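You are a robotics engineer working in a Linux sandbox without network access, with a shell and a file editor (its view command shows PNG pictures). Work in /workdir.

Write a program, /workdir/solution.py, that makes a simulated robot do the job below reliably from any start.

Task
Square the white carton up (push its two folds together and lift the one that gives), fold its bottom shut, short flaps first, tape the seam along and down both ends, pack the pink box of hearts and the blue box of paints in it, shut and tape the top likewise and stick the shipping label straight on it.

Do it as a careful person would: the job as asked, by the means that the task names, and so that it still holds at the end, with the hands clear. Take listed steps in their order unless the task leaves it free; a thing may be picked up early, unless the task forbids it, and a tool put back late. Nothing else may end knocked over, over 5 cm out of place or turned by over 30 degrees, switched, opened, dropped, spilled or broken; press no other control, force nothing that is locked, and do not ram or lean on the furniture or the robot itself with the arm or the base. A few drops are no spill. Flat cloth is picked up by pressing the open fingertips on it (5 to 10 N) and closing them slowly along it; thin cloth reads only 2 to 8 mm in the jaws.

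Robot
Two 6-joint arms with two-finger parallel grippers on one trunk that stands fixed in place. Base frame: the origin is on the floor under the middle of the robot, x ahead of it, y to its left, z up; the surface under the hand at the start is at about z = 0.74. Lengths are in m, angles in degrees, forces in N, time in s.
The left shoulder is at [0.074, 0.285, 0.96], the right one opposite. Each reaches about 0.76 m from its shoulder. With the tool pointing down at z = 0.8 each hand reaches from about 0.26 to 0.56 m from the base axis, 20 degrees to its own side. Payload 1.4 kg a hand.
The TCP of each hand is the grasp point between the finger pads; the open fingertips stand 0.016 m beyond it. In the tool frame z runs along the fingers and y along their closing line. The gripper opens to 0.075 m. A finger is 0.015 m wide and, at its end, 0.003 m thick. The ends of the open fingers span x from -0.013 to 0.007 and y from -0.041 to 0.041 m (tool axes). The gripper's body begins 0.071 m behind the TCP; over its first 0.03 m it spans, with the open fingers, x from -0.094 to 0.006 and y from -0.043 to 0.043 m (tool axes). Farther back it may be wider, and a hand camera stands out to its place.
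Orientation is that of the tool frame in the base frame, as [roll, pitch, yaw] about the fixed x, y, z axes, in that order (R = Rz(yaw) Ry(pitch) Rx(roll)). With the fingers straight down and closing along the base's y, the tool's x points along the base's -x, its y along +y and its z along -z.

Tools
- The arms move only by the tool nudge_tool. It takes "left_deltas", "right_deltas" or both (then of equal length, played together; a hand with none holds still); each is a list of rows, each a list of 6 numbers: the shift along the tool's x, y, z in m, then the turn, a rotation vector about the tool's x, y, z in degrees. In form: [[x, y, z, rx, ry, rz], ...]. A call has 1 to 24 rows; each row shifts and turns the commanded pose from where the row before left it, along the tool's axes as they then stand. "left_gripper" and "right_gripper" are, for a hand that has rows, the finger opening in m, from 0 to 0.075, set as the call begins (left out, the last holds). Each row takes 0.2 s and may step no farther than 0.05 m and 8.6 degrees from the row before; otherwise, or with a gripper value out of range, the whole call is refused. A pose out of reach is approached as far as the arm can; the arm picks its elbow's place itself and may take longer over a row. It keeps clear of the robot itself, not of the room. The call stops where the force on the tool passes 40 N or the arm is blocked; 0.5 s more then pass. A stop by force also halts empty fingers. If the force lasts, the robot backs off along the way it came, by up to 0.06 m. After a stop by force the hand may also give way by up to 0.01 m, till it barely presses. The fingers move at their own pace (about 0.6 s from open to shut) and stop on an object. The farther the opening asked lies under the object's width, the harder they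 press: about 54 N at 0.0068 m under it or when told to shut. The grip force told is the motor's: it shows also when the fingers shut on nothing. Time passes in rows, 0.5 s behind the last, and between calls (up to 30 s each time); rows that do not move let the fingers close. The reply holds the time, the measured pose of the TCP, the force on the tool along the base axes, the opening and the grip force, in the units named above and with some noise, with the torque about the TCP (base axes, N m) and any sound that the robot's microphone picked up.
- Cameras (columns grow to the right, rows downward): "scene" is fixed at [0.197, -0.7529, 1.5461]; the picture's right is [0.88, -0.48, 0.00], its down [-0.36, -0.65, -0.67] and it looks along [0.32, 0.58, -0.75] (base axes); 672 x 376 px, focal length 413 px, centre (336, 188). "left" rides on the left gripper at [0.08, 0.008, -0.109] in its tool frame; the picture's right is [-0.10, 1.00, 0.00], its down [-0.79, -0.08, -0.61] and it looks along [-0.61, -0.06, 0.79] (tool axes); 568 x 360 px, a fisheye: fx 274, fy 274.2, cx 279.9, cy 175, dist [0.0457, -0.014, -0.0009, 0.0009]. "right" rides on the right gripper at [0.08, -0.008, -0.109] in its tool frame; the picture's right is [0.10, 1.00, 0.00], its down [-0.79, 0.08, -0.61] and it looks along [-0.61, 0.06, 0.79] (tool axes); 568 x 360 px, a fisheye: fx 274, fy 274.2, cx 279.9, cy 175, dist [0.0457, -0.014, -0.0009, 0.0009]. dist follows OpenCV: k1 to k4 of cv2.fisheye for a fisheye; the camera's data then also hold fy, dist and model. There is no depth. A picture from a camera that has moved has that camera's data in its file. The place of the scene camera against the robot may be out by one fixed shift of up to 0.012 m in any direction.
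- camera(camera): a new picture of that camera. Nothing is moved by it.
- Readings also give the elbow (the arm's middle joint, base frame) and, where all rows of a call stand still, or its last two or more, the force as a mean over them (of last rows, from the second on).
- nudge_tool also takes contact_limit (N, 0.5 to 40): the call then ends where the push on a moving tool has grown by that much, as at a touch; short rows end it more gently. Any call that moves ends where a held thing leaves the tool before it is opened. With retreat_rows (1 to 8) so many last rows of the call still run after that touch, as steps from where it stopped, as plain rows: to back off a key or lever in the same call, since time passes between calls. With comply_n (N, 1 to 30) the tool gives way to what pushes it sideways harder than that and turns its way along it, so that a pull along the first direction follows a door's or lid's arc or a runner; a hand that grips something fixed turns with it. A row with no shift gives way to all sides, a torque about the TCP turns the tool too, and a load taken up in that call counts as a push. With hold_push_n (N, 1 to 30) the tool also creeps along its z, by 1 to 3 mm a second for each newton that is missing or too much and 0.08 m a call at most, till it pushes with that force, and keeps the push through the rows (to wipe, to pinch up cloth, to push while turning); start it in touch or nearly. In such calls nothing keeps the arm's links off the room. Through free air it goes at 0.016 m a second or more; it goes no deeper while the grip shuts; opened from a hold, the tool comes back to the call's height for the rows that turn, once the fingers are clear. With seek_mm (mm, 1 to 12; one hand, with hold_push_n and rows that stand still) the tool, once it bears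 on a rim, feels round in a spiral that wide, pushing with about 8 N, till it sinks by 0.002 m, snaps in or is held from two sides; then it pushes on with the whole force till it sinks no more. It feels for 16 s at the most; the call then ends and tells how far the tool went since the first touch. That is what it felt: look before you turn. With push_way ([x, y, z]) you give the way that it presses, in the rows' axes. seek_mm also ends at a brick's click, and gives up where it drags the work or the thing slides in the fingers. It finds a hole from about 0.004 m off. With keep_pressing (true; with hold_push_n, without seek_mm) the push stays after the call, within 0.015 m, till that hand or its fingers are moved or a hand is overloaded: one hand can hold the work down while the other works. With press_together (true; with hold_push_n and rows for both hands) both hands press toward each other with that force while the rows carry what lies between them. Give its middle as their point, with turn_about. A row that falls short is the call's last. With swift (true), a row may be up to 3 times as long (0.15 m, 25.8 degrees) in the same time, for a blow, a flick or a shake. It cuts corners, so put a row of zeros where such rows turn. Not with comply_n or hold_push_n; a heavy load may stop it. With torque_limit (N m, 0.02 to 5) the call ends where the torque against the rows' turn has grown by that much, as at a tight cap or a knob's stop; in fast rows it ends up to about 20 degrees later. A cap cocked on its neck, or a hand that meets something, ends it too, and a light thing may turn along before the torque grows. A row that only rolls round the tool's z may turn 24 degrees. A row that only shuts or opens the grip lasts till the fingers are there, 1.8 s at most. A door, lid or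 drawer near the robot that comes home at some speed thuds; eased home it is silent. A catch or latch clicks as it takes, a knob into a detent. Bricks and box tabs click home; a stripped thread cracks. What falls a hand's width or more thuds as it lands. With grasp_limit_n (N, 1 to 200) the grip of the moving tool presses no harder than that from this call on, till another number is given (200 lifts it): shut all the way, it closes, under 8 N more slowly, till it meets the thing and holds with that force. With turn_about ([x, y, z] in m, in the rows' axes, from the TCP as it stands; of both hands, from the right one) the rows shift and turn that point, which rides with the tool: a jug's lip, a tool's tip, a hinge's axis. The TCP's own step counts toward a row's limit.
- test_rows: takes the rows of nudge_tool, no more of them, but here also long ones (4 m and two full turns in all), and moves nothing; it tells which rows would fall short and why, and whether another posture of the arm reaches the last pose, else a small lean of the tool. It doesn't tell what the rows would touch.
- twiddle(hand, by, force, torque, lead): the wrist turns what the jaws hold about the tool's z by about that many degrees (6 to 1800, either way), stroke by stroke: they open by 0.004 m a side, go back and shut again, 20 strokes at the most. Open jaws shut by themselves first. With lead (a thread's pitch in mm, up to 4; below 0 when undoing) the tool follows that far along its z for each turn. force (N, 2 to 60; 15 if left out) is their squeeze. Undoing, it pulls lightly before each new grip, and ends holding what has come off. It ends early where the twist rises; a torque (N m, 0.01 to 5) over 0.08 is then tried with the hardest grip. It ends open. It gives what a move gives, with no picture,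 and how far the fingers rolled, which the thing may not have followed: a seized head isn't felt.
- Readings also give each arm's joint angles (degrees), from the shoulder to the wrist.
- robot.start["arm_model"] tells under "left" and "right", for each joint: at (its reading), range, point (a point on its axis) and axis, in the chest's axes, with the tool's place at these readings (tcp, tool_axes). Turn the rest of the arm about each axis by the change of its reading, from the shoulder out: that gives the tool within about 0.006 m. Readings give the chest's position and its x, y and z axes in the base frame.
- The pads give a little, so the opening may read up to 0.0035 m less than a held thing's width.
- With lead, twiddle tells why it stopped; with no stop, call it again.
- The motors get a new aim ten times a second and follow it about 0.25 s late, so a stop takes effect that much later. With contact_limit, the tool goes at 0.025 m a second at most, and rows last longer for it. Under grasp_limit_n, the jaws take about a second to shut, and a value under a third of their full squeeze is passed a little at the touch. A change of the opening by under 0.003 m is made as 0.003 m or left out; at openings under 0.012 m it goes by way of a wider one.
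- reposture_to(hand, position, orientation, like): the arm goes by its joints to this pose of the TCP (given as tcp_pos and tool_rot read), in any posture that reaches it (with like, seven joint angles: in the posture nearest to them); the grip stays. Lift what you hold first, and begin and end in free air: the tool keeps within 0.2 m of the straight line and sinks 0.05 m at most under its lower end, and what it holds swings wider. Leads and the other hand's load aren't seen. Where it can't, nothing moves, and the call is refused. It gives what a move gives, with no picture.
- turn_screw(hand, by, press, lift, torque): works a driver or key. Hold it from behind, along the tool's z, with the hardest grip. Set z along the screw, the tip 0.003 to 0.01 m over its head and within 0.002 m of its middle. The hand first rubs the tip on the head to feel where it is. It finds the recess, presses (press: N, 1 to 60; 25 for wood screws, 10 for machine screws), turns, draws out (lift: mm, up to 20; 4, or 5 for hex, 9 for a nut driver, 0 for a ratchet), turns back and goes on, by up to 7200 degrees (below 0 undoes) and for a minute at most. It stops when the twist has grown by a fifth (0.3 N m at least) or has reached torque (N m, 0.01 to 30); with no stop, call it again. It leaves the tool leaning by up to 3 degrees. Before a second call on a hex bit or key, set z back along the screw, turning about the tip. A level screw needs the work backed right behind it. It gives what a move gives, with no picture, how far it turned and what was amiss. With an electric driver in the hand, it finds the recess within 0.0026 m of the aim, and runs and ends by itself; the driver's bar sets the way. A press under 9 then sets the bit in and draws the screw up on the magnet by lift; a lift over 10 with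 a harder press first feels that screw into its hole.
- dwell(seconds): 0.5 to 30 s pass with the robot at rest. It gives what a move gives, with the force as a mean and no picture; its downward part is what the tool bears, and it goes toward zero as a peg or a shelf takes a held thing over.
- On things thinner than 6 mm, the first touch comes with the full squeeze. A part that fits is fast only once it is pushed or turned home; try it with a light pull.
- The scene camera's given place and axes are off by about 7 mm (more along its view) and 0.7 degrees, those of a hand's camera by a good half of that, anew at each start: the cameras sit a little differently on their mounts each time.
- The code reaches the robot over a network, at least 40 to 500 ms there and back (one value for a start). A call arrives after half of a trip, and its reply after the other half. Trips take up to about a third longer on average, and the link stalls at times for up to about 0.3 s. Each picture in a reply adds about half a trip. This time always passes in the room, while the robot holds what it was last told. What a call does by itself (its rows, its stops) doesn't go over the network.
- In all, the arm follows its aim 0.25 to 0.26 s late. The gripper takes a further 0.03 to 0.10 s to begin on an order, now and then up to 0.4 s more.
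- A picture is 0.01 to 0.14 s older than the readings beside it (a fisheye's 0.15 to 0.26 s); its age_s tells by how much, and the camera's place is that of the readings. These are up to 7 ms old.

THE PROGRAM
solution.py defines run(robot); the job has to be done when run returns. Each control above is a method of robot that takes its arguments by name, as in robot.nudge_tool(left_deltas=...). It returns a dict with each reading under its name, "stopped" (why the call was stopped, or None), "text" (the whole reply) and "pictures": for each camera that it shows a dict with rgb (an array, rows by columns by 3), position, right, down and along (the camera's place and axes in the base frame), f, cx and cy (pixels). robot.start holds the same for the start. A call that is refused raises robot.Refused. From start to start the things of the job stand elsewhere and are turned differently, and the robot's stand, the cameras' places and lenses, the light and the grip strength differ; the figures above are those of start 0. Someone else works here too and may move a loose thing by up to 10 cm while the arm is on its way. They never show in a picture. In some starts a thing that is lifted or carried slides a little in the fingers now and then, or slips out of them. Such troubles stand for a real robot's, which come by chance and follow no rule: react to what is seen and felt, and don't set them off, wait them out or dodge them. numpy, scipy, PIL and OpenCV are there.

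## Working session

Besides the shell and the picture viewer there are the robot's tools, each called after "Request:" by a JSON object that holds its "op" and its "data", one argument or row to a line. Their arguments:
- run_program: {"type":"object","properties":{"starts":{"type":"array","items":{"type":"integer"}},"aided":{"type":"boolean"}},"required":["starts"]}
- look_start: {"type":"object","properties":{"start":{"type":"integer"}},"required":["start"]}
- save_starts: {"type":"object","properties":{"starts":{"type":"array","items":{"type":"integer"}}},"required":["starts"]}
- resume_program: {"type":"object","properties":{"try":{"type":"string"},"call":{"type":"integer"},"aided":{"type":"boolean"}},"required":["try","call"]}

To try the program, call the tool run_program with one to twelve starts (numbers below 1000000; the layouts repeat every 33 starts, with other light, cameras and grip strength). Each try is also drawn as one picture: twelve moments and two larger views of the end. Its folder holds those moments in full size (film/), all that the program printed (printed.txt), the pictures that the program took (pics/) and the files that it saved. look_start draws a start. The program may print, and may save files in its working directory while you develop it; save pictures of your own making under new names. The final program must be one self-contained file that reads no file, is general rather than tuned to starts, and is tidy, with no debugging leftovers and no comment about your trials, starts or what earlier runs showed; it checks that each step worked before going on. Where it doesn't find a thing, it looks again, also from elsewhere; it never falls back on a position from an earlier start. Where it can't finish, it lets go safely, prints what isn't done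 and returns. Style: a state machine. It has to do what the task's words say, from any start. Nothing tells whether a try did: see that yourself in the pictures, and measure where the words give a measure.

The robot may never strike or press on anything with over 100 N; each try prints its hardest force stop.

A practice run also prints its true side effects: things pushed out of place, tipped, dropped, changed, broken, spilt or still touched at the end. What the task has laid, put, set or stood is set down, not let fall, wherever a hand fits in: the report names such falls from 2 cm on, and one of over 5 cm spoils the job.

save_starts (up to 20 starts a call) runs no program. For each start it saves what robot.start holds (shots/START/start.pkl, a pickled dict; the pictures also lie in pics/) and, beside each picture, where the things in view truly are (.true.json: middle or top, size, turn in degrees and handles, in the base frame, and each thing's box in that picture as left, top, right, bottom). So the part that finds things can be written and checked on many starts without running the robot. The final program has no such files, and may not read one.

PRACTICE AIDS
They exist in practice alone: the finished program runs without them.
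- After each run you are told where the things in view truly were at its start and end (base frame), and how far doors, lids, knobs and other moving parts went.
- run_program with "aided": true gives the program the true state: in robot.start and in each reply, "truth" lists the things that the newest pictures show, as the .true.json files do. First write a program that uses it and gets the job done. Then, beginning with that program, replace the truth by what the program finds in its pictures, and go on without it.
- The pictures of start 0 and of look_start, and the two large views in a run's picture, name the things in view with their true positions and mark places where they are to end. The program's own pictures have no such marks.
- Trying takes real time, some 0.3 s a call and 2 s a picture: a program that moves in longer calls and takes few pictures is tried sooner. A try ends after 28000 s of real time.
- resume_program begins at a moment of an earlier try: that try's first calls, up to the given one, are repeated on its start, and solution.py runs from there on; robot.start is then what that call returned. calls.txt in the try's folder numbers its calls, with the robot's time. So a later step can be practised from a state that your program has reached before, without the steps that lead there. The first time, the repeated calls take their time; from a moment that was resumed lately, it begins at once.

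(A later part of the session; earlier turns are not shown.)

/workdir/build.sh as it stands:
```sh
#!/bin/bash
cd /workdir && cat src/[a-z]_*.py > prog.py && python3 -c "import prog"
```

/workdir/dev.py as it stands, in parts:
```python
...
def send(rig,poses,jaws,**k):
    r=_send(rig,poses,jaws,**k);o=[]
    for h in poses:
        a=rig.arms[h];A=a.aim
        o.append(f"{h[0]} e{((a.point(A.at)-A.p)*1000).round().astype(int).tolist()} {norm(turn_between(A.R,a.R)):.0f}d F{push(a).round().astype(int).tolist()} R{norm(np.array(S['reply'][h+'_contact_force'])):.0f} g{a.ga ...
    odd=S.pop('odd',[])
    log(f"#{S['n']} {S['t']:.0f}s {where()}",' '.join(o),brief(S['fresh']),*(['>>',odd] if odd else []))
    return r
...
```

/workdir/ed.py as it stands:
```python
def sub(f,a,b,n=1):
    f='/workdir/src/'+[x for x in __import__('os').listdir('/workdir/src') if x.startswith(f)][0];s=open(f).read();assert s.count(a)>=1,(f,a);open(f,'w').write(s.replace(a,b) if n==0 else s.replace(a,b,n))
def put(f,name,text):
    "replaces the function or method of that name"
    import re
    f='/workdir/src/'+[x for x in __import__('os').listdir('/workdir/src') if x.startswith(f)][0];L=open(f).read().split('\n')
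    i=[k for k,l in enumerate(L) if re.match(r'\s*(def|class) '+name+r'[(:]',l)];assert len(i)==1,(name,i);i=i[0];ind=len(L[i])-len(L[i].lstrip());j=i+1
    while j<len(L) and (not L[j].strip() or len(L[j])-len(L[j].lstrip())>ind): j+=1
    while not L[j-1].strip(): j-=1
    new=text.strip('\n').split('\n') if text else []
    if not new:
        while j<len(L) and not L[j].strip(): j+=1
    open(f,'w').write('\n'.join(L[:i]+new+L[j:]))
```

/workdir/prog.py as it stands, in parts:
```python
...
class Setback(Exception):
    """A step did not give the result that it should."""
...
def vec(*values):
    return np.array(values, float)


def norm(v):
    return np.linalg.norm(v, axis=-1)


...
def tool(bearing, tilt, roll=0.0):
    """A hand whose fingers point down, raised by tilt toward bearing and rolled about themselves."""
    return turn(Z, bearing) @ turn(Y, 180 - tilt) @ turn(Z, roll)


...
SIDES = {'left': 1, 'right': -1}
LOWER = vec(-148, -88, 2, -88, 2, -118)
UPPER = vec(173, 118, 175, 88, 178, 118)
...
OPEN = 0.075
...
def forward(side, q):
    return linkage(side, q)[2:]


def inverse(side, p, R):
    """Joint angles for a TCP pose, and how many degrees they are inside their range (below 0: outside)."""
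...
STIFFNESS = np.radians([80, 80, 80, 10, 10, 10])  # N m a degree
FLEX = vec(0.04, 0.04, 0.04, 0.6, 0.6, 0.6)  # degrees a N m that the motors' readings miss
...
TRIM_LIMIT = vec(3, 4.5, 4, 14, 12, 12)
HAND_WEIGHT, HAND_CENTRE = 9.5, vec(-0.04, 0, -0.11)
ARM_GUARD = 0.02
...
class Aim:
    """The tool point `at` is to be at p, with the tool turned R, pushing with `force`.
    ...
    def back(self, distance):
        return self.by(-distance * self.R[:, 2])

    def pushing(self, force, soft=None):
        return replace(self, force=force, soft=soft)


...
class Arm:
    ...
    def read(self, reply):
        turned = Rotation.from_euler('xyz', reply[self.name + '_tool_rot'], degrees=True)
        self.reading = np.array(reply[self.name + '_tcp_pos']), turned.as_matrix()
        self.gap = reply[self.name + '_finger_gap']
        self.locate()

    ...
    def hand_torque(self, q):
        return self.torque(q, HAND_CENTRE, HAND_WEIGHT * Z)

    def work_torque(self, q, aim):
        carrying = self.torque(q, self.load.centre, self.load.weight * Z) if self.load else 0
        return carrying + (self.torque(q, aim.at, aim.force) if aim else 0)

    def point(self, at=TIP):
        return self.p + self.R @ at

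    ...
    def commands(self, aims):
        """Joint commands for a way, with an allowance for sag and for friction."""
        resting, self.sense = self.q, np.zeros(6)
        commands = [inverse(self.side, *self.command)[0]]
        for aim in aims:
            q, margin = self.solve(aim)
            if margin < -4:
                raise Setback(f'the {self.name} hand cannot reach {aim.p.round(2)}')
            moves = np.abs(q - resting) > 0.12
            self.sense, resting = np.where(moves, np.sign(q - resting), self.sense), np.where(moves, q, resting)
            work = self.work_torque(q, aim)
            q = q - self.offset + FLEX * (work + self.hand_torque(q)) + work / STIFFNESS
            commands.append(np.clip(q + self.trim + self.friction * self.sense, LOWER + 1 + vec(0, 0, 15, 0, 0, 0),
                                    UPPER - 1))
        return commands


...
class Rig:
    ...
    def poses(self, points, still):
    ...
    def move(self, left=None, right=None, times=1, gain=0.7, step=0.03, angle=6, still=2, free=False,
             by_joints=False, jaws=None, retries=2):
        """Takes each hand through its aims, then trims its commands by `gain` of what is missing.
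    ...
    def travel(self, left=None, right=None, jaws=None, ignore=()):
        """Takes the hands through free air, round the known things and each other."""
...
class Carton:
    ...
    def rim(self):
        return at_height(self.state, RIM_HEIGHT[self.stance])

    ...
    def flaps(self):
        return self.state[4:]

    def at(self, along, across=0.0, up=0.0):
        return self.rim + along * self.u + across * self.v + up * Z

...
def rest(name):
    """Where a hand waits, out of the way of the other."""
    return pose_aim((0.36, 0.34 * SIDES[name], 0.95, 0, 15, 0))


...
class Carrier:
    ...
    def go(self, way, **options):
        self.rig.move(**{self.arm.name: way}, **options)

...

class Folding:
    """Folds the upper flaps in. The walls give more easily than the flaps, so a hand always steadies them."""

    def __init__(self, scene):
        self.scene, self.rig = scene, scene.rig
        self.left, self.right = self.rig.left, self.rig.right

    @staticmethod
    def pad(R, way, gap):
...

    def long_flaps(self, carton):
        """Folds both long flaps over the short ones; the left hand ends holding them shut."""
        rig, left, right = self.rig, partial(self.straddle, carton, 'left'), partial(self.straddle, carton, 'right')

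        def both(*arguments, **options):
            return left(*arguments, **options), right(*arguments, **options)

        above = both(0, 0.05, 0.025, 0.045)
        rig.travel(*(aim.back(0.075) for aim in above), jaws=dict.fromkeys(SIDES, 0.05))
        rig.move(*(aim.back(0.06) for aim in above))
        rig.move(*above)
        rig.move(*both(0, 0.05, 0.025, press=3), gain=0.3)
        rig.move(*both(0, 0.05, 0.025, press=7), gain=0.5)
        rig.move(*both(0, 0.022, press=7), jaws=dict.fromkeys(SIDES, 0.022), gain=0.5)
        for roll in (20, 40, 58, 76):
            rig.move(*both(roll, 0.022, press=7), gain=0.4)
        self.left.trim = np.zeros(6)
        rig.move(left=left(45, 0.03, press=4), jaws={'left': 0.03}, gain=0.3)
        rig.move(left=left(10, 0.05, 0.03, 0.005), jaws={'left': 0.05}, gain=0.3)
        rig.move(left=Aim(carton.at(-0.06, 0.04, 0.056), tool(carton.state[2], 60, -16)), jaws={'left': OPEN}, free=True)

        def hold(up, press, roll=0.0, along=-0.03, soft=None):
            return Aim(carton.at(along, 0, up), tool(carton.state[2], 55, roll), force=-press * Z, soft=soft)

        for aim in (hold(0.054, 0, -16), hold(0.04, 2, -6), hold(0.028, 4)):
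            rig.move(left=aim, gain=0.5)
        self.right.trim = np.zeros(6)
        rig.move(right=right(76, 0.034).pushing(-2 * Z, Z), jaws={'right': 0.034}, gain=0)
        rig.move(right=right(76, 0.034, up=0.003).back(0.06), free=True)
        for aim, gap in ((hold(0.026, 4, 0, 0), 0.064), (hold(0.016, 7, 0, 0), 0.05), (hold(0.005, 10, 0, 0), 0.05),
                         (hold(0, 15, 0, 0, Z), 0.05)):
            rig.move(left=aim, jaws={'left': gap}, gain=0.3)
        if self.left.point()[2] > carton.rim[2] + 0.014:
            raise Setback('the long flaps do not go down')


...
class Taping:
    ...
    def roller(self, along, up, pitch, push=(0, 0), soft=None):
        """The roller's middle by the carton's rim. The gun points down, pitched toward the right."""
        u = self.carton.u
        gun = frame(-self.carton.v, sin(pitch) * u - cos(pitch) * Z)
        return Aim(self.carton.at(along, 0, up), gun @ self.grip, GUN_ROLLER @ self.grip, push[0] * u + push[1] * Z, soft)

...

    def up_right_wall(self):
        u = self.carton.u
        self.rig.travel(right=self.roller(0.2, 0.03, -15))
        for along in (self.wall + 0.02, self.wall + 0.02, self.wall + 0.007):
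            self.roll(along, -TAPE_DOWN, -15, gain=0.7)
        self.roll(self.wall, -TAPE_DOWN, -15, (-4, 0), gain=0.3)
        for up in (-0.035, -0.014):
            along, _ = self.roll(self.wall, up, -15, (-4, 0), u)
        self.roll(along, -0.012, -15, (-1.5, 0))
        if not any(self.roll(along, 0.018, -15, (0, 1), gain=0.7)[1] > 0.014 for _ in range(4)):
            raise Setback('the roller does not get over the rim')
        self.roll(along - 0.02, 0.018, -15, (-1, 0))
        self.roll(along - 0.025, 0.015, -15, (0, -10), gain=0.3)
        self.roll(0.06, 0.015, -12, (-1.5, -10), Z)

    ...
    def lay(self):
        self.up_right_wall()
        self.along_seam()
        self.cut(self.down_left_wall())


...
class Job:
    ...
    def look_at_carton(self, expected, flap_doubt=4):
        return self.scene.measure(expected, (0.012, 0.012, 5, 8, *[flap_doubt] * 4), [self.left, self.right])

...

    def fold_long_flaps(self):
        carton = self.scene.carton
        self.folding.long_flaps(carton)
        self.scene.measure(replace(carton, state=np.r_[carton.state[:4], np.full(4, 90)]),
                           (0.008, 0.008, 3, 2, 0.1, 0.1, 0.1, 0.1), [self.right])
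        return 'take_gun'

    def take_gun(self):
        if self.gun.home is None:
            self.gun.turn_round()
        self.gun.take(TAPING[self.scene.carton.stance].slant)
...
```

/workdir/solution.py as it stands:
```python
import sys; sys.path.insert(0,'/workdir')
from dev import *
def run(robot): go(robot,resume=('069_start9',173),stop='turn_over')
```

```bash
cd /workdir && W=260 ./lg 186 200; grep -n "blocked" runs/*/log.txt runs/*/printed.txt 2>/dev/null | cut -c1-220 | head -30; sed -n '/^def longflaps/,/^def /p' steps.py
```

```text
#186 long_flaps:1786 l e[5 2 2] 1d F[0 -1 -5] R5 g29 BW=90 Bb=28 Fb=54 Lb=103 Rb=98 |352 -60 861 y-90 t90
#187 long_flaps:1787 l e[0 -2 6] 1d F[0 0 -1] R4 g50 BW=90 Bb=26 Fb=54 Lb=93 Rb=98 |351 -60 861 y-90 t90
#188 long_flaps:1788 l e[0 1 -1] 0d F[0 0 0] R4 g75 BW=90 Bb=26 Fb=54 Lb=87 Rb=98 |352 -61 862 y-90 t90
#189 long_flaps:1794 l e[12 1 4] 3d F[-1 0 0] R5 g75 BW=93 Bb=32 Fb=55 Lb=89 Rb=98 |349 -62 861 y-88 t90
#190 long_flaps:1794 l e[8 1 6] 2d F[-2 0 -2] R4 g75 BW=93 Bb=40 Fb=55 Lb=89 Rb=98 |349 -62 861 y-88 t90
#191 long_flaps:1794 l e[8 -1 12] 2d F[-2 -2 -6] R9 g75 BW=93 Bb=42 Fb=56 Lb=89 Rb=98 |348 -62 861 y-88 t90
#192 long_flaps:1796 r e[0 4 0] 2d F[1 -1 -5] R6 g34 BW=93 Bb=41 Fb=56 Lb=89 Rb=97 |347 -62 861 y-88 t90
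#193 long_flaps:1797 r e[-1 0 -2] 0d F[0 0 0] R4 g34 BW=93 Bb=42 Fb=55 Lb=89 Rb=92 Ft=2 |343 -68 861 y-88 t90
#194 long_flaps:1800 l e[2 1 10] 1d F[-1 -3 -8] R10 g64 BW=93 Bb=51 Fb=62 Lb=89 Rb=89 Ft=2 |342 -83 861 y-89 t90
#195 long_flaps:1800 l e[1 -3 5] 1d F[-2 -1 -9] R12 g50 BW=93 Bb=74 Fb=79 Lb=89 Rb=89 Ft=2 |340 -84 861 y-90 t90
#196 long_flaps:1800 l e[0 -5 5] 2d F[-2 0 -13] R15 g50 BW=93 Bb=90 Fb=90 Lb=90 Rb=90 Ft=2 |340 -84 861 y-90 t90
#197 long_flaps:1800 l e[2 -10 24] 4d F[0 -1 0] R5 g50 BW=93 Bb=78 Fb=82 Lb=90 Rb=89 Ft=2 |340 -84 861 y-90 t90 >> ['stopped in row 3 (left hand): the arm was blocked (hand on something outside); the commanded pose is now the measured one']
!! SETBACK  stopped in row 3 (left hand): the arm was blocked (hand on something outside); the commanded pose is now the measured one line 503
runs/069_start9/log.txt:69:#198 341s fold_long_flaps/long_flaps:1800 l e[0 -13 20] 4d F[-1 2 2] R4 g45 BW=93 Bb=82 Fb=84 Lb=90 Rb=90 |342 -72 861 y-86 t90 >> ['stopped in row 4 (left hand): the arm was blocked (hand on s
runs/069_start9/log.txt:70:!! SETBACK  stopped in row 4 (left hand): the arm was blocked (hand on something outside); the commanded pose is now the measured one line 503
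runs/069_start9/log.txt:94:prog.Setback: stopped in row 4 (left hand): the arm was blocked (hand on something outside); the commanded pose is now the measured one
runs/070_start9/log.txt:24:#197 338s fold_long_flaps/long_flaps:1800 l e[2 -10 24] 4d F[0 -1 0] R5 g50 BW=93 Bb=78 Fb=82 Lb=90 Rb=89 Ft=2 |340 -84 861 y-90 t90 >> ['stopped in row 3 (left hand): the arm was blocked (hand
runs/070_start9/log.txt:25:!! SETBACK  stopped in row 3 (left hand): the arm was blocked (hand on something outside); the commanded pose is now the measured one line 503
runs/070_start9/log.txt:49:prog.Setback: stopped in row 3 (left hand): the arm was blocked (hand on something outside); the commanded pose is now the measured one
runs/033_start18/printed.txt:11:   >> ['stopped in row 4 (left hand): the arm was blocked; the commanded pose is now the measured one']
runs/055_start18/printed.txt:55:   >> ['stopped in row 4 (left hand): the arm was blocked (hand on something outside); the commanded pose is now the measured one']
runs/069_start9/printed.txt:1:opped in row 4 (left hand): the arm was blocked (hand on something outside); the commanded pose is now the measured one
runs/070_start9/printed.txt:1:opped in row 3 (left hand): the arm was blocked (hand on something outside); the commanded pose is now the measured one
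def longflaps(b,where):
    c,u,v=where()
    A=lambda *a,**k: {h:rollaim(c,u,h,*a,**k) for h in SIDE}
    pre=A(0,0.05,ip=0.025,z=0.045)
    b.travel(**{h:a.back(0.075) for h,a in pre.items()},grip={h:0.05 for h in SIDE});b.move(**{h:a.back(0.06) for h,a in pre.items()},tag='pre')
    b.move(**pre,tag='in')
    b.move(**A(0,0.05,ip=0.025,F=3),gain=0.3)
    b.move(**A(0,0.05,ip=0.025,F=7,soft=True),tag='down',gain=0.5)
    b.move(**A(0,0.022,F=7,soft=True),grip={h:0.022 for h in SIDE},tag='close',gain=0.5)
    for lam in (20,40,58,76): b.move(**A(lam,0.022,F=7,soft=True),tag=lam,gain=0.4)
    b.left.bias[:]=0
    b.move(left=A(45,0.03,F=4,soft=True)['left'],grip={'left':0.03},gain=0.3,tag='unroll')
    b.move(left=A(10,0.05,ip=0.03,z=0.005)['left'],grip={'left':0.05},gain=0.3,tag='unroll')
    b.move(left=Aim(c-u*0.06+v*0.04+Z*0.056,tool(azim(u),60,-16)),grip={'left':0.075},free=True,tag='up')
    c2,u2,v2=where();R=tool(azim(u2),55);p=c2-u2*0.03
    b.move(left=Aim(p+Z*0.054,R@Rz(-16)),gain=0.5,tag='over')
    for z,F,k in ((0.04,2,-6),(0.028,4,0)): b.move(left=Aim(p+Z*z,R@Rz(k),F=-Z*F),gain=0.5,tag=z)
    b.right.bias[:]=0
    b.move(right=A(76,0.034,F=2,soft=True)['right'],grip={'right':0.034},gain=0,tag='ropen')
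    b.move(right=A(76,0.034,z=0.003)['right'].back(0.06),free=True,tag='rout')
    for z,F in ((0.016,8),(0.006,11)): b.move(left=Aim(p+Z*z,R,F=-Z*F),grip={'left':0.06},gain=0.5,tag=z)
    b.move(left=Aim(c2,R,F=-Z*11,soft=[Z]),grip={'left':0.045},gain=0.5)
    b.move(left=Aim(c2,R,F=-Z*15,soft=[Z]),gain=0.5,tag='hold')
def takegun(b,p2,yaw):
```

```bash
cd /workdir && python3 - <<'E'
from ed import *
put('j','long_flaps','''
    def long_flaps(self, carton):
        """Folds both long flaps over the short ones and presses them right down, so that they stay nearly shut."""
        rig, left, right = self.rig, partial(self.straddle, carton, 'left'), partial(self.straddle, carton, 'right')
        hold = partial(on_flaps, carton, -0.03)

        def both(*arguments, **options):
            return left(*arguments, **options), right(*arguments, **options)

        above = both(0, 0.05, 0.025, 0.045)
        rig.travel(*(aim.back(0.075) for aim in above), jaws=dict.fromkeys(SIDES, 0.05))
        rig.move(*(aim.back(0.06) for aim in above))
        rig.move(*above)
        rig.move(*both(0, 0.05, 0.025, press=3), gain=0.3)
        rig.move(*both(0, 0.05, 0.025, press=7), gain=0.5)
        rig.move(*both(0, 0.022, press=7), jaws=dict.fromkeys(SIDES, 0.022), gain=0.5)
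        for roll in (20, 40, 58, 76):
            rig.move(*both(roll, 0.022, press=7), gain=0.4)
        self.left.trim = np.zeros(6)
        rig.move(left=left(45, 0.03, press=4), jaws={'left': 0.03}, gain=0.3)
        rig.move(left=left(10, 0.05, 0.03, 0.005), jaws={'left': 0.05}, gain=0.3)
        rig.move(left=Aim(carton.at(-0.06, 0.04, 0.056), tool(carton.state[2], 60, -16)), jaws={'left': OPEN}, free=True)
        for aim in (hold(0.054, 0, -16), hold(0.04, 2, -6), hold(0.028, 4)):
            rig.move(left=aim, gain=0.5)
        self.right.trim = np.zeros(6)
        rig.move(right=right(76, 0.034).pushing(-2 * Z, Z), jaws={'right': 0.034}, gain=0)
        rig.move(right=right(76, 0.034, up=0.003).back(0.06), free=True)
        for aim in (hold(0.016, 7), hold(0.005, 9), hold(0, 9)):
            rig.move(left=aim, jaws={'left': 0.06}, gain=0.3)
        rig.move(left=hold(0.06, 0), free=True)
''')
sub('j','''class Folding:''','''def on_flaps(carton, along, up, press, roll=0.0):
    """The left fingertips on both long flaps."""
    return Aim(carton.at(along, 0, up), tool(carton.state[2], 55, roll), force=-press * Z)


class Folding:''')
sub('j','''    def up_right_wall(self):
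        u = self.carton.u
        self.rig.travel(right=self.roller(0.2, 0.03, -15))
''','''    def hold_flaps(self):
        rig, hold = self.rig, partial(on_flaps, self.carton, 0)
        rig.travel(hold(0.05, 0), self.roller(0.2, 0.03, -15), jaws={'left': 0.05})
        for aim in (hold(0.035, 0), hold(0.015, 4), hold(0.004, 8)):
            rig.move(left=aim, gain=0.3)
        rig.move(left=hold(0, 0).pushing(-12 * Z, Z), gain=0)
        if self.left.point()[2] > self.carton.rim[2] + 0.014:
            raise Setback('the long flaps do not go down')

    def up_right_wall(self):
        u = self.carton.u
''')
sub('j','''        self.up_right_wall()
''','''        self.hold_flaps()
        self.up_right_wall()
''')
put('z','fold_long_flaps','''
    def fold_long_flaps(self):
        carton = self.scene.carton
        self.folding.long_flaps(carton)
        carton = self.look_at_carton(replace(carton, state=np.r_[carton.state[:4], 85, 85, 66, 66]), 6)
        if carton.flaps[2:].min() < 45:
            raise Setback('a long flap has not stayed folded')
        self.rig.travel(left=rest('left'))
        return 'take_gun'
''')
E
./build.sh && ./rs 069_start9 173 "stop='turn_over'"
```

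```text
(no output)
```

Request:
{"op": "resume_program", "data": {
  "try": "069_start9",
  "call": 173,
  "aided": true
}}

```text
start 9: the program ran to its end; ended at 411 s after 64 calls; force stops 0; side effects: ro carton back bottom is still touched; ro gun is still touched; ro gun does not stay where it was left; picture: runs/071_start9/film.png
truly, at the start (base frame, m): pink box of hearts middle [0.503, 0.27, 0.76], turned 41.0 degrees; white carton inside top [0.473, -0.012, 0.813], turned -112.0 degrees; blue box of paints middle [0.37, 0.251, 0.757], turned -12.0 degrees; shipping label middle [0.655, 0.244, 0.815], turned -65.0 degrees; white carton back bottom flap middle [0.381, -0.126, 0.751], turned to 0.0 degrees (shut 90.0, open 0.0); white carton right bottom flap middle [0.374, -0.155, 0.744], turned to -0.0 degrees (shut 90.0, open 0.0); white carton front bottom flap middle [0.434, 0.004, 0.742], turned to 0.0 degrees (shut 90.0, open 0.0); white carton left bottom flap middle [0.449, 0.03, 0.748], turned to 0.0 degrees (shut 90.0, open 0.0); white carton back wall middle [0.461, -0.158, 0.751], turned to 178.0 degrees (shut 90.0, open 0.0); white carton right wall middle [0.45, -0.187, 0.744], turned to 2.0 degrees (shut 90.0, open 0.0); white carton left wall middle [0.526, -0.001, 0.748], turned to 2.0 degrees (shut 90.0, open 0.0); white carton back top flap middle [0.541, -0.191, 0.751], turned to 0.0 degrees (shut 90.0, open 0.0); white carton right top flap middle [0.526, -0.217, 0.744], turned to -0.0 degrees (shut 90.0, open 0.0); white carton front top flap middle [0.594, -0.061, 0.742], turned to 0.0 degrees (shut 90.0, open 0.0); white carton left top flap middle [0.602, -0.032, 0.748], turned to 0.0 degrees (shut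 90.0, open 0.0); label feeder middle [0.685, 0.258, 0.777], turned -65.0 degrees
truly, at the end (base frame, m): white carton middle [0.325, -0.076, 0.861], turned -85.0 degrees; pink box of hearts middle [0.348, 0.41, 0.76], turned 19.0 degrees; white carton inside top [0.396, -0.07, 0.906], turned -85.0 degrees; blue box of paints middle [0.449, 0.362, 0.757], turned -161.0 degrees; shipping label middle [0.655, 0.244, 0.815], turned -65.0 degrees; white carton back bottom flap middle [0.436, -0.072, 0.927], turned to 66.0 degrees (shut 90.0, open 0.0); white carton left bottom flap middle [0.389, -0.007, 0.909], turned to 88.5 degrees (shut 90.0, open 0.0); red tape gun middle [0.422, -0.347, 1.062], turned 96.0 degrees; white carton front bottom flap middle [0.351, -0.074, 0.936], turned to 48.3 degrees (shut 90.0, open 0.0); white carton back wall middle [0.468, -0.069, 0.861], turned to 92.7 degrees (shut 90.0, open 0.0); white carton right bottom flap middle [0.404, -0.139, 0.909], turned to 89.0 degrees (shut 90.0, open 0.0); white carton left wall middle [0.387, 0.029, 0.861], turned to 87.3 degrees (shut 90.0, open 0.0); white carton right wall middle [0.406, -0.174, 0.861], turned to 87.3 degrees (shut 90.0, open 0.0); white carton left top flap middle [0.387, 0.029, 0.779], turned to 0.0 degrees (shut 90.0, open 0.0); white carton front top flap middle [0.325, -0.076, 0.775], turned to 1.6 degrees (shut 90.0, open 0.0); white carton right top flap middle [0.405, -0.174, 0.779], turned to -0.0 degrees (shut 90.0, open 0.0)
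truly, parts that move: white carton back bottom flap turns from 90 (shut) to 0 (open) degrees: 0 at the start, -1.5 to 90.3 on the way, 66 at the end; white carton right bottom flap turns from 90 (shut) to 0 (open) degrees: -0 at the start, -0 to 109.5 on the way, 89 at the end; white carton front bottom flap turns from 90 (shut) to 0 (open) degrees: 0 at the start, -1.5 to 90.3 on the way, 48.3 at the end; white carton left bottom flap turns from 90 (shut) to 0 (open) degrees: 0 at the start, 0 to 112.2 on the way, 88.5 at the end; white carton back wall turns from 90 (shut) to 0 (open) degrees: 178 at the start, 90 to 178 on the way, 92.7 at the end; white carton right wall turns from 90 (shut) to 0 (open) degrees: 2 at the start, 2 to 90 on the way, 87.3 at the end; white carton left wall turns from 90 (shut) to 0 (open) degrees: 2 at the start, 2 to 90 on the way, 87.3 at the end; white carton back top flap turns from 90 (shut) to 0 (open) degrees: 0 at the start, -0.6 to 3 on the way, 0.1 at the end
opped in row 3 (left hand): the arm was blocked (hand on something outside); the commanded pose is now the measured one
```

```bash
cd /workdir && W=200 ./lg 192 300
```

```text
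#192 long_flaps:1796 l e[8 -1 14] 2d F[0 1 -1] R3 g75 BW=93 Bb=41 Fb=55 Lb=89 Rb=98 Ft=2 |348 -61 861 y-88 t90 >> ['stopped in row 4 (right hand): the held thing left the tool; the commanded pose is n
#193 long_flaps:1796 l e[6 -2 12] 2d F[-2 -2 -6] R10 g75 r e[-2 1 0] 0d F[0 -3 -6] R6 g22 BW=93 Bb=41 Fb=55 Lb=89 Rb=99 Ft=3 |346 -63 861 y-88 t90
#194 long_flaps:1798 r e[-1 1 0] 1d F[2 1 -3] R7 g33 BW=93 Bb=41 Fb=55 Lb=89 Rb=98 Ft=3 |346 -64 861 y-88 t90
#195 long_flaps:1799 r e[-1 -2 -3] 1d F[0 1 0] R5 g34 BW=93 Bb=41 Fb=55 Lb=89 Rb=93 Ft=3 |344 -65 861 y-88 t90
#196 long_flaps:1801 l e[3 -4 14] 3d F[-2 -1 -10] R14 g60 BW=93 Bb=60 Fb=69 Lb=89 Rb=89 Ft=2 |345 -65 861 y-88 t90
#197 long_flaps:1801 l e[-2 -7 5] 2d F[-2 1 -11] R15 g60 BW=93 Bb=90 Fb=90 Lb=90 Rb=90 Bt=2 |346 -65 861 y-88 t90
#198 long_flaps:1801 l e[-2 -7 10] 3d F[-1 0 -13] R16 g60 BW=93 Bb=90 Fb=90 Lb=90 Rb=90 Bt=2 |346 -65 861 y-88 t90
#199 long_flaps:1802 l e[-3 4 -5] 1d F[0 0 1] R2 g60 BW=93 Bb=48 Fb=48 Lb=88 Rb=88 Bt=2 |346 -65 861 y-88 t90
   fit card slr s0.63 [429,-74,-87,89,84,86,70,47] +- [0.4,0.7,0.3,0.7]
   fit card slr s0.63 [421,-76,-92,88,85,83,74,51] +- [0.4,0.8,0.3,0.7]
   fit card slr s0.66 [421,-76,-92,88,87,84,73,47] +- [0.4,0.8,0.3,0.7]
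   fit card slr s0.60 [421,-76,-93,88,87,75,66,68] +- [0.4,0.7,0.3,0.7]
   fit card slr s0.54 [425,-10,-95,93,81,79,50,61] +- [0.5,2.6,0.3,1.8]
   fit card slr s0.64 [429,-74,-87,89,79,74,71,47] +- [0.4,0.7,0.3,0.6]
   fit card slr s0.69 [426,-73,-89,87,76,70,68,47] +- [0.4,0.8,0.2,0.7]
#203 349s fold_long_flaps:1991 l e[1 3 3] 1d F[0 -1 -1] R4 g60 BW=93 Bb=48 Fb=48 Lb=88 Rb=88 |346 -65 861 y-88 t90
== #203 349s take_gun
#204 pick:1340 r e[-4 -4 0] 1d F[1 1 0] R5 g60 BW=93 Bb=48 Fb=48 Lb=88 Rb=88 |346 -65 861 y-88 t90
   fit red sr s0.96 [467,-475,6] +- [1.5,0.4,0.5]
#207 go:1325 r e[1 -3 3] 0d F[1 0 -1] R1 g60 BW=93 Fb=48 Lb=88 Rb=88 Bt=2 |346 -65 861 y-88 t90
#208 go:1325 r e[-2 -1 -1] 0d F[0 0 0] R2 g60 BW=93 Fb=48 Lb=88 Rb=88 Bt=2 |346 -65 861 y-88 t90
#209 go:1325 r e[-1 0 0] 0d F[0 0 0] R4 g60 BW=93 Fb=48 Lb=88 Rb=88 Bt=2 |346 -65 861 y-88 t90
#210 pick:1348 r e[-1 0 0] 0d F[0 0 0] R2 g22 BW=93 Fb=48 Lb=88 Rb=88 Bt=2 |346 -65 861 y-88 t90
#211 go:1325 r e[0 -1 1] 1d F[0 0 -1] R5 g22 BW=93 Fb=48 Lb=88 Rb=88 Bt=2 |346 -65 861 y-88 t90
#212 put:1366 r e[-2 -1 -4] 1d F[0 1 1] R7 g22 BW=93 Bb=48 Fb=48 Lb=88 |346 -65 861 y-88 t90
#213 go:1325 r e[0 -1 1] 0d F[0 0 0] R3 g22 BW=93 Bb=48 Fb=48 Lb=88 |346 -65 861 y-88 t90
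#214 go:1325 r e[0 -1 1] 0d F[0 0 -1] R3 g22 Bb=48 Fb=48 Lb=88 |346 -65 861 y-88 t90
#215 go:1325 r e[1 0 1] 0d F[0 0 -1] R2 g22 Bb=48 Fb=48 Lb=88 |346 -65 861 y-88 t90
#216 go:1325 r e[1 -1 1] 0d F[0 0 -1] R3 g22 Bb=48 Fb=48 Lb=88 |346 -65 861 y-88 t90
#217 let_go:1363 r e[0 -1 1] 0d F[0 0 -1] R3 g60 Bb=48 Fb=48 Lb=88 |346 -65 861 y-88 t90
#218 go:1325 r e[3 -3 4] 1d F[0 0 -1] R2 g60 Bb=48 Fb=48 Lb=88 |346 -65 861 y-88 t90
   fit red sr s1.00 [383,-598,64] +- [0.7,1.1,0.5]
#223 pick:1340 r e[1 -1 1] 1d F[0 0 0] R4 g60 Bb=48 Fb=48 Lb=88 |346 -65 861 y-88 t90
   fit red sr s0.86 [383,-600,63] +- [0.6,1.1,0.4]
#226 go:1325 r e[0 -1 1] 1d F[0 0 0] R2 g60 Bb=48 Fb=48 Lb=88 |346 -65 861 y-88 t90
#227 go:1325 r e[0 -1 0] 0d F[0 0 0] R2 g60 Bb=48 Fb=48 Lb=88 |346 -65 861 y-88 t90
#228 go:1325 r e[0 0 -2] 0d F[0 0 1] R5 g60 Bb=48 Fb=48 Lb=88 |346 -65 861 y-88 t90
#229 pick:1348 r e[-1 0 -2] 0d F[0 0 0] R1 g22 Bb=48 Fb=48 Lb=88 |346 -65 861 y-88 t90
#230 go:1325 r e[2 -2 3] 1d F[0 0 -1] R4 g22 Bb=48 Fb=48 Lb=88 |346 -65 861 y-88 t90
== #230 390s tape
#232 hold_flaps:1842 r e[-1 -3 3] 1d F[2 1 -1] R2 g22 BW=93 Bb=48 Fb=48 Lb=88 Rb=88 |346 -65 861 y-88 t90
#233 hold_flaps:1842 l e[-3 1 -3] 1d F[0 0 1] R3 g50 BW=93 Bb=48 Fb=48 Lb=88 Rb=88 |334 -75 861 y-85 t90
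#234 hold_flaps:1844 l e[-1 0 3] 0d F[0 0 0] R2 g50 BW=93 Bb=50 Fb=48 Lb=88 Rb=88 |333 -75 861 y-85 t90
#235 hold_flaps:1844 l e[4 -2 7] 2d F[-1 1 -5] R6 g50 BW=93 Bb=60 Fb=57 Lb=89 Rb=89 Ft=4 |325 -76 861 y-85 t90
#236 hold_flaps:1844 l e[9 -2 13] 3d F[-1 0 -9] R15 g50 BW=93 Bb=66 Fb=53 Lb=89 Rb=89 Ft=2 |324 -76 861 y-85 t90
#237 hold_flaps:1845 l e[10 -5 21] 3d F[1 1 1] R3 g50 BW=93 Bb=66 Fb=48 Lb=88 Rb=89 Ft=2 |325 -76 861 y-85 t90 >> ['stopped in row 3 (left hand): the arm was blocked (hand on something outside); the c
!! SETBACK  stopped in row 3 (left hand): the arm was blocked (hand on something outside); the commanded pose is now the measured one line 503
```

```bash
cd /workdir && python3 - <<'E'
from ed import *
put('j','hold_flaps','''
    def hold_flaps(self):
        rig, hold = self.rig, partial(on_flaps, self.carton, 0)
        rig.travel(hold(0.085, 0), self.roller(0.2, 0.03, -15), jaws={'left': 0.07})
        rig.move(left=hold(0.06, 0))
        rig.move(left=hold(0.028, 3), gain=0.2)
        rig.move(left=hold(0.008, 8), jaws={'left': 0.055}, gain=0)
        rig.move(left=hold(0, 12), gain=0)
        if self.left.point()[2] > self.carton.rim[2] + 0.014:
            raise Setback('the long flaps do not go down')
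''')
sub('j','''        for aim in (hold(0.016, 7), hold(0.005, 9), hold(0, 9)):
            rig.move(left=aim, jaws={'left': 0.06}, gain=0.3)
        rig.move(left=hold(0.06, 0), free=True)''','''        for aim in (hold(0.016, 7), hold(0.003, 9)):
            rig.move(left=aim, jaws={'left': 0.06}, gain=0.2)
        rig.move(left=hold(0.075, 0), free=True)''')
sub('z','85, 85, 66, 66]), 6)','88, 88, 48, 48]), 6)')
sub('z','.min() < 45','.min() < 35')
s=open('dev.py').read()
s=s.replace("""g{a.gap*1e3:.0f}".replace""","""g{a.gap*1e3:.0f}{lag}".replace""").replace("""        a=rig.arms[h];A=a.aim
""","""        a=rig.arms[h];A=a.aim;c=poses[h][-1];d=norm(c[0]-a.reading[0])
        lag=f" L{d*1e3:.0f}/{np.abs(inverse(a.side,*c)[0]-inverse(a.side,*a.reading)[0]).max():.0f}" if d>0.04 else ''
""")
open('dev.py','w').write(s)
E
./build.sh && ./rs 069_start9 173 "stop='turn_over'"
```

```text
(no output)
```

Request:
{"op": "resume_program", "data": {
  "try": "069_start9",
  "call": 173,
  "aided": true
}}

```text
start 9: the program ran to its end; ended at 394 s after 56 calls; force stops 0; side effects: none; picture: runs/072_start9/film.png
truly, at the start (base frame, m): pink box of hearts middle [0.503, 0.27, 0.76], turned 41.0 degrees; white carton inside top [0.473, -0.012, 0.813], turned -112.0 degrees; blue box of paints middle [0.37, 0.251, 0.757], turned -12.0 degrees; shipping label middle [0.655, 0.244, 0.815], turned -65.0 degrees; white carton back bottom flap middle [0.381, -0.126, 0.751], turned to 0.0 degrees (shut 90.0, open 0.0); white carton right bottom flap middle [0.374, -0.155, 0.744], turned to -0.0 degrees (shut 90.0, open 0.0); white carton front bottom flap middle [0.434, 0.004, 0.742], turned to 0.0 degrees (shut 90.0, open 0.0); white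 carton left bottom flap middle [0.449, 0.03, 0.748], turned to 0.0 degrees (shut 90.0, open 0.0); white carton back wall middle [0.461, -0.158, 0.751], turned to 178.0 degrees (shut 90.0, open 0.0); white carton right wall middle [0.45, -0.187, 0.744], turned to 2.0 degrees (shut 90.0, open 0.0); white carton left wall middle [0.526, -0.001, 0.748], turned to 2.0 degrees (shut 90.0, open 0.0); white carton back top flap middle [0.541, -0.191, 0.751], turned to 0.0 degrees (shut 90.0, open 0.0); white carton right top flap middle [0.526, -0.217, 0.744], turned to -0.0 degrees (shut 90.0, open 0.0); white carton front top flap middle [0.594, -0.061, 0.742], turned to 0.0 degrees (shut 90.0, open 0.0); white carton left top flap middle [0.602, -0.032, 0.748], turned to 0.0 degrees (shut 90.0, open 0.0); label feeder middle [0.685, 0.258, 0.777], turned -65.0 degrees
truly, at the end (base frame, m): white carton middle [0.346, -0.064, 0.861], turned -88.0 degrees; pink box of hearts middle [0.348, 0.41, 0.76], turned 19.0 degrees; white carton inside top [0.418, -0.061, 0.906], turned -88.0 degrees; blue box of paints middle [0.449, 0.362, 0.757], turned -161.0 degrees; shipping label middle [0.655, 0.244, 0.815], turned -65.0 degrees; red tape gun middle [0.532, -0.479, 0.794], turned 115.0 degrees; white carton left wall middle [0.414, 0.039, 0.861], turned to 88.3 degrees (shut 90.0, open 0.0); white carton left bottom flap middle [0.415, 0.003, 0.91], turned to 87.8 degrees (shut 90.0, open 0.0); white carton right wall middle [0.422, -0.165, 0.861], turned to 88.3 degrees (shut 90.0, open 0.0); white carton right bottom flap middle [0.422, -0.129, 0.91], turned to 87.8 degrees (shut 90.0, open 0.0); white carton back bottom flap middle [0.465, -0.063, 0.937], turned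 to 45.2 degrees (shut 90.0, open 0.0); label feeder middle [0.685, 0.258, 0.777], turned -65.0 degrees; white carton front bottom flap middle [0.372, -0.063, 0.937], turned to 45.5 degrees (shut 90.0, open 0.0); white carton right top flap middle [0.422, -0.165, 0.779], turned to -0.0 degrees (shut 90.0, open 0.0); white carton back wall middle [0.49, -0.062, 0.861], turned to 91.7 degrees (shut 90.0, open 0.0); white carton front top flap middle [0.347, -0.064, 0.775], turned to 0.4 degrees (shut 90.0, open 0.0)
truly, parts that move: white carton back bottom flap turns from 90 (shut) to 0 (open) degrees: 0 at the start, -1.5 to 90 on the way, 45.2 at the end; white carton right bottom flap turns from 90 (shut) to 0 (open) degrees: -0 at the start, -0 to 109.5 on the way, 87.8 at the end; white carton front bottom flap turns from 90 (shut) to 0 (open) degrees: 0 at the start, -1.5 to 90.3 on the way, 45.5 at the end; white carton left bottom flap turns from 90 (shut) to 0 (open) degrees: 0 at the start, 0 to 111.9 on the way, 87.8 at the end; white carton back wall turns from 90 (shut) to 0 (open) degrees: 178 at the start, 88.4 to 178 on the way, 91.7 at the end; white carton right wall turns from 90 (shut) to 0 (open) degrees: 2 at the start, 2 to 91.6 on the way, 88.3 at the end; white carton left wall turns from 90 (shut) to 0 (open) degrees: 2 at the start, 2 to 91.6 on the way, 88.3 at the end; white carton back top flap turns from 90 (shut) to 0 (open) degrees: 0 at the start, -0.3 to 2.9 on the way, 1.5 at the end
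n after_stop
    raise Slipped(f'the {arm.name} hand lost what it held')
prog.Slipped: the right hand lost what it held
```

```bash
cd /workdir && W=200 ./lg 194 203; W=200 ./lg 228 300
```

```text
#194 long_flaps:1799 r e[0 0 -2] 1d F[0 0 0] R4 g35 BW=92 Bb=41 Fb=55 Lb=88 Rb=88 Ft=3 |344 -64 861 y-88 t90
#195 long_flaps:1801 l e[4 -5 14] 3d F[-2 -1 -11] R14 g60 L86/6 BW=92 Bb=58 Fb=69 Lb=89 Rb=88 Ft=2 |344 -64 861 y-88 t90
#196 long_flaps:1801 l e[-1 -5 7] 2d F[-1 0 -12] R15 g60 L94/7 BW=92 Bb=90 Fb=90 Lb=90 Rb=90 Bt=2 |346 -64 861 y-88 t90
#197 long_flaps:1802 l e[2 4 -1] 1d F[0 -1 0] R2 g60 BW=92 Bb=45 Fb=46 Lb=88 Rb=88 Bt=2 |346 -64 861 y-88 t90
   fit card slr s0.70 [429,-73,-88,90,89,88,46,44] +- [0.4,0.7,0.3,0.7]
#201 346s fold_long_flaps:1992 l e[0 1 -4] 1d F[0 0 2] R2 g60 BW=92 Bb=45 Fb=46 Lb=88 Rb=88 |346 -64 861 y-88 t90
== #201 346s take_gun
#202 pick:1340 r e[-3 0 -3] 1d F[0 0 1] R4 g61 BW=92 Bb=45 Fb=46 Lb=88 Rb=88 |346 -64 861 y-88 t90
#228 go:1325 r e[0 1 0] 0d F[0 0 1] R6 g22 BW=92 Bb=45 Fb=46 Lb=88 |346 -64 861 y-88 t90
== #228 388s tape
#229 hold_flaps:1842 r e[35 -25 8] 33d F[2 2 -5] R2 g0 L151/29 BW=92 Bb=45 Fb=46 Lb=88 Rb=88 |346 -64 861 y-88 t90 >> ['heard: thud','stopped in row 24 (right hand): the held thing left the tool; the 
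!! SETBACK  the right hand lost what it held line 498
```

```bash
cd /workdir && W=400 ./lg 229 300; ls runs/072_start9/film; cat runs/072_start9/calls.txt | tail -3 | cut -c1-300
```

```text
#229 hold_flaps:1842 r e[35 -25 8] 33d F[2 2 -5] R2 g0 L151/29 BW=92 Bb=45 Fb=46 Lb=88 Rb=88 |346 -64 861 y-88 t90 >> ['heard: thud','stopped in row 24 (right hand): the held thing left the tool; the commanded pose is now the measured one']
!! SETBACK  the right hand lost what it held line 498
00_289s.png
01_307s.png
02_307s.png
03_323s.png
04_340s.png
05_340s.png
06_351s.png
07_351s.png
08_369s.png
09_381s.png
10_381s.png
11_394s.png
227 386.5 s nudge_tool
228 387.9 s nudge_tool
229 393.6 s nudge_tool
```

View /workdir/runs/072_start9/film.png

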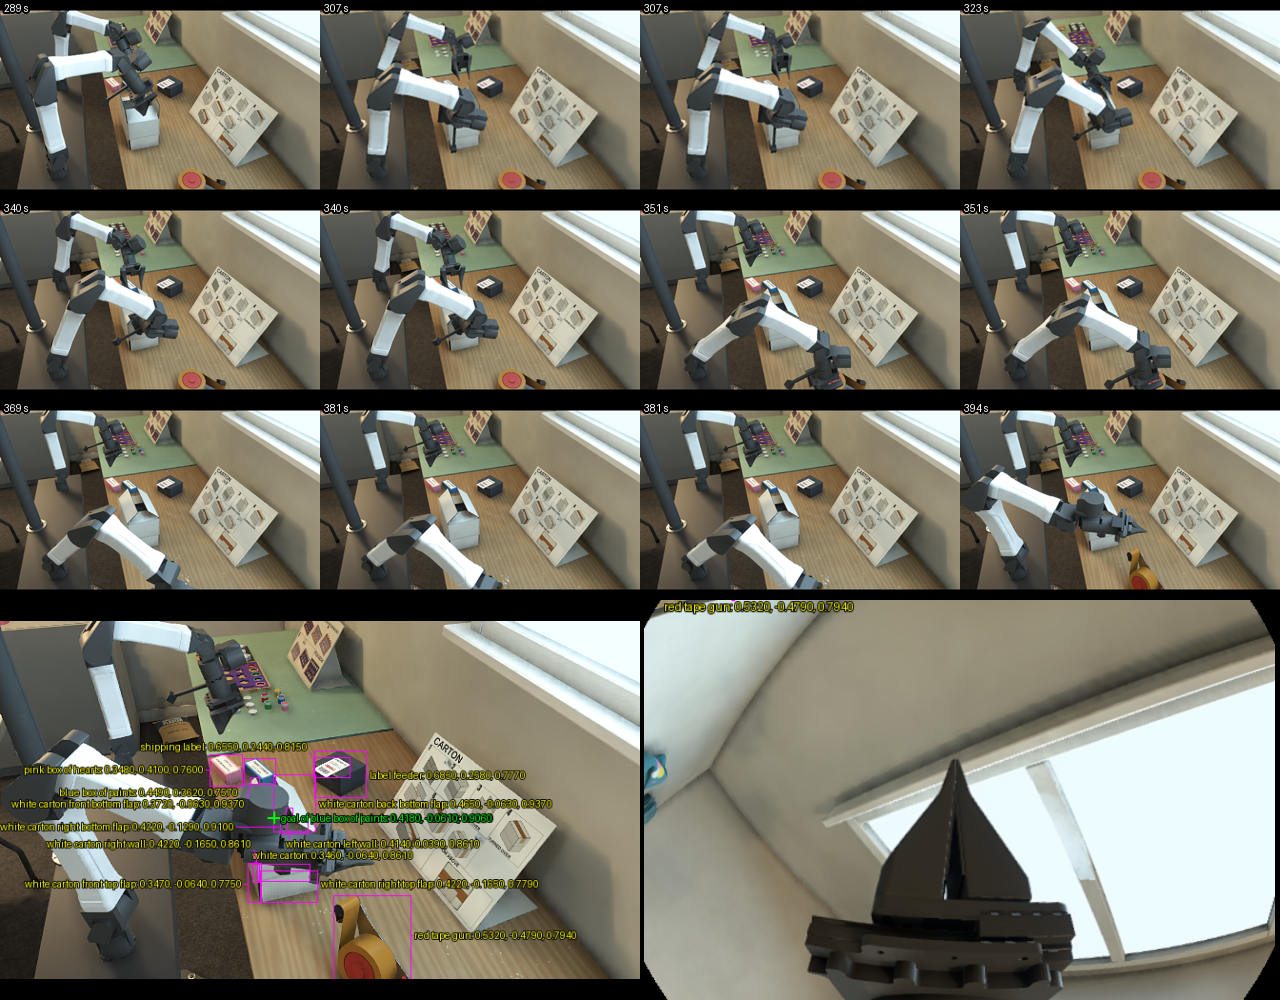

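```bash
cd /workdir && python3 - <<'E'
from ed import *
sub('b','''            work = self.work_torque(q, aim)
            q = q - self.offset + FLEX * (work + self.hand_torque(q)) + work / STIFFNESS
            commands.append(np.clip(q + self.trim + self.friction * self.sense, LOWER + 1 + vec(0, 0, 15, 0, 0, 0),
                                    UPPER - 1))
''','''            work = self.work_torque(q, aim)
            lead = work / STIFFNESS + self.trim + self.friction * self.sense
            lead *= MOST_LEAD / max(norm(forward(self.side, q + lead)[0] - forward(self.side, q)[0]), MOST_LEAD)
            q = q - self.offset + FLEX * (work + self.hand_torque(q)) + lead
            commands.append(np.clip(q, LOWER + 1 + vec(0, 0, 15, 0, 0, 0), UPPER - 1))
''')
sub('b','''HAND_WEIGHT, HAND''','''MOST_LEAD = 0.085  # a command much farther ahead of the tool counts as a blocked arm
HAND_WEIGHT, HAND''')
E
./build.sh && ./rs 072_start9 228 "stop='turn_over'"
```

```text
(no output)
```

Request:
{"op": "resume_program", "data": {
  "try": "072_start9",
  "call": 228,
  "aided": true
}}

```text
start 9: the program ran to its end; ended at 515 s after 64 calls; force stops 0; side effects: none; picture: runs/073_start9/film.png
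truly, at the start (base frame, m): pink box of hearts middle [0.503, 0.27, 0.76], turned 41.0 degrees; white carton inside top [0.473, -0.012, 0.813], turned -112.0 degrees; blue box of paints middle [0.37, 0.251, 0.757], turned -12.0 degrees; shipping label middle [0.655, 0.244, 0.815], turned -65.0 degrees; white carton back bottom flap middle [0.381, -0.126, 0.751], turned to 0.0 degrees (shut 90.0, open 0.0); white carton right bottom flap middle [0.374, -0.155, 0.744], turned to -0.0 degrees (shut 90.0, open 0.0); white carton front bottom flap middle [0.434, 0.004, 0.742], turned to 0.0 degrees (shut 90.0, open 0.0); white carton left bottom flap middle [0.449, 0.03, 0.748], turned to 0.0 degrees (shut 90.0, open 0.0); white carton back wall middle [0.461, -0.158, 0.751], turned to 178.0 degrees (shut 90.0, open 0.0); white carton right wall middle [0.45, -0.187, 0.744], turned to 2.0 degrees (shut 90.0, open 0.0); white carton left wall middle [0.526, -0.001, 0.748], turned to 2.0 degrees (shut 90.0, open 0.0); white carton back top flap middle [0.541, -0.191, 0.751], turned to 0.0 degrees (shut 90.0, open 0.0); white carton right top flap middle [0.526, -0.217, 0.744], turned to -0.0 degrees (shut 90.0, open 0.0); white carton front top flap middle [0.594, -0.061, 0.742], turned to 0.0 degrees (shut 90.0, open 0.0); white carton left top flap middle [0.602, -0.032, 0.748], turned to 0.0 degrees (shut 90.0, open 0.0); label feeder middle [0.685, 0.258, 0.777], turned -65.0 degrees
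truly, at the end (base frame, m): white carton middle [0.352, -0.092, 0.861], turned -88.0 degrees; pink box of hearts middle [0.348, 0.41, 0.76], turned 19.0 degrees; white carton inside top [0.424, -0.089, 0.906], turned -88.0 degrees; blue box of paints middle [0.449, 0.362, 0.757], turned -161.0 degrees; shipping label middle [0.655, 0.244, 0.815], turned -65.0 degrees; red tape gun middle [0.392, -0.544, 0.769], turned 63.0 degrees; white carton left bottom flap middle [0.421, -0.025, 0.908], turned to 90.0 degrees (shut 90.0, open 0.0); white carton front bottom flap middle [0.388, -0.091, 0.912], turned to 90.3 degrees (shut 90.0, open 0.0); white carton left wall middle [0.42, 0.01, 0.861], turned to 88.4 degrees (shut 90.0, open 0.0); white carton back bottom flap middle [0.46, -0.092, 0.912], turned to 90.1 degrees (shut 90.0, open 0.0); white carton right bottom flap middle [0.427, -0.157, 0.908], turned to 90.0 degrees (shut 90.0, open 0.0); white carton left top flap middle [0.42, 0.01, 0.779], turned to 0.0 degrees (shut 90.0, open 0.0); white carton back wall middle [0.496, -0.091, 0.861], turned to 91.6 degrees (shut 90.0, open 0.0); white carton front top flap middle [0.351, -0.092, 0.775], turned to -0.9 degrees (shut 90.0, open 0.0); white carton right wall middle [0.427, -0.193, 0.861], turned to 88.4 degrees (shut 90.0, open 0.0); white carton right top flap middle [0.427, -0.193, 0.779], turned to -0.0 degrees (shut 90.0, open 0.0)
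truly, parts that move: white carton back bottom flap turns from 90 (shut) to 0 (open) degrees: 0 at the start, -1.5 to 90.3 on the way, 90.1 at the end; white carton right bottom flap turns from 90 (shut) to 0 (open) degrees: -0 at the start, -0 to 109.5 on the way, 90 at the end; white carton front bottom flap turns from 90 (shut) to 0 (open) degrees: 0 at the start, -1.5 to 90.3 on the way, 90.3 at the end; white carton left bottom flap turns from 90 (shut) to 0 (open) degrees: 0 at the start, 0 to 111.9 on the way, 90 at the end; white carton back wall turns from 90 (shut) to 0 (open) degrees: 178 at the start, 88.4 to 178 on the way, 91.6 at the end; white carton right wall turns from 90 (shut) to 0 (open) degrees: 2 at the start, 2 to 91.6 on the way, 88.4 at the end; white carton left wall turns from 90 (shut) to 0 (open) degrees: 2 at the start, 2 to 91.6 on the way, 88.4 at the end; white carton back top flap turns from 90 (shut) to 0 (open) degrees: 0 at the start, -0.3 to 7 on the way, 0.5 at the end
```

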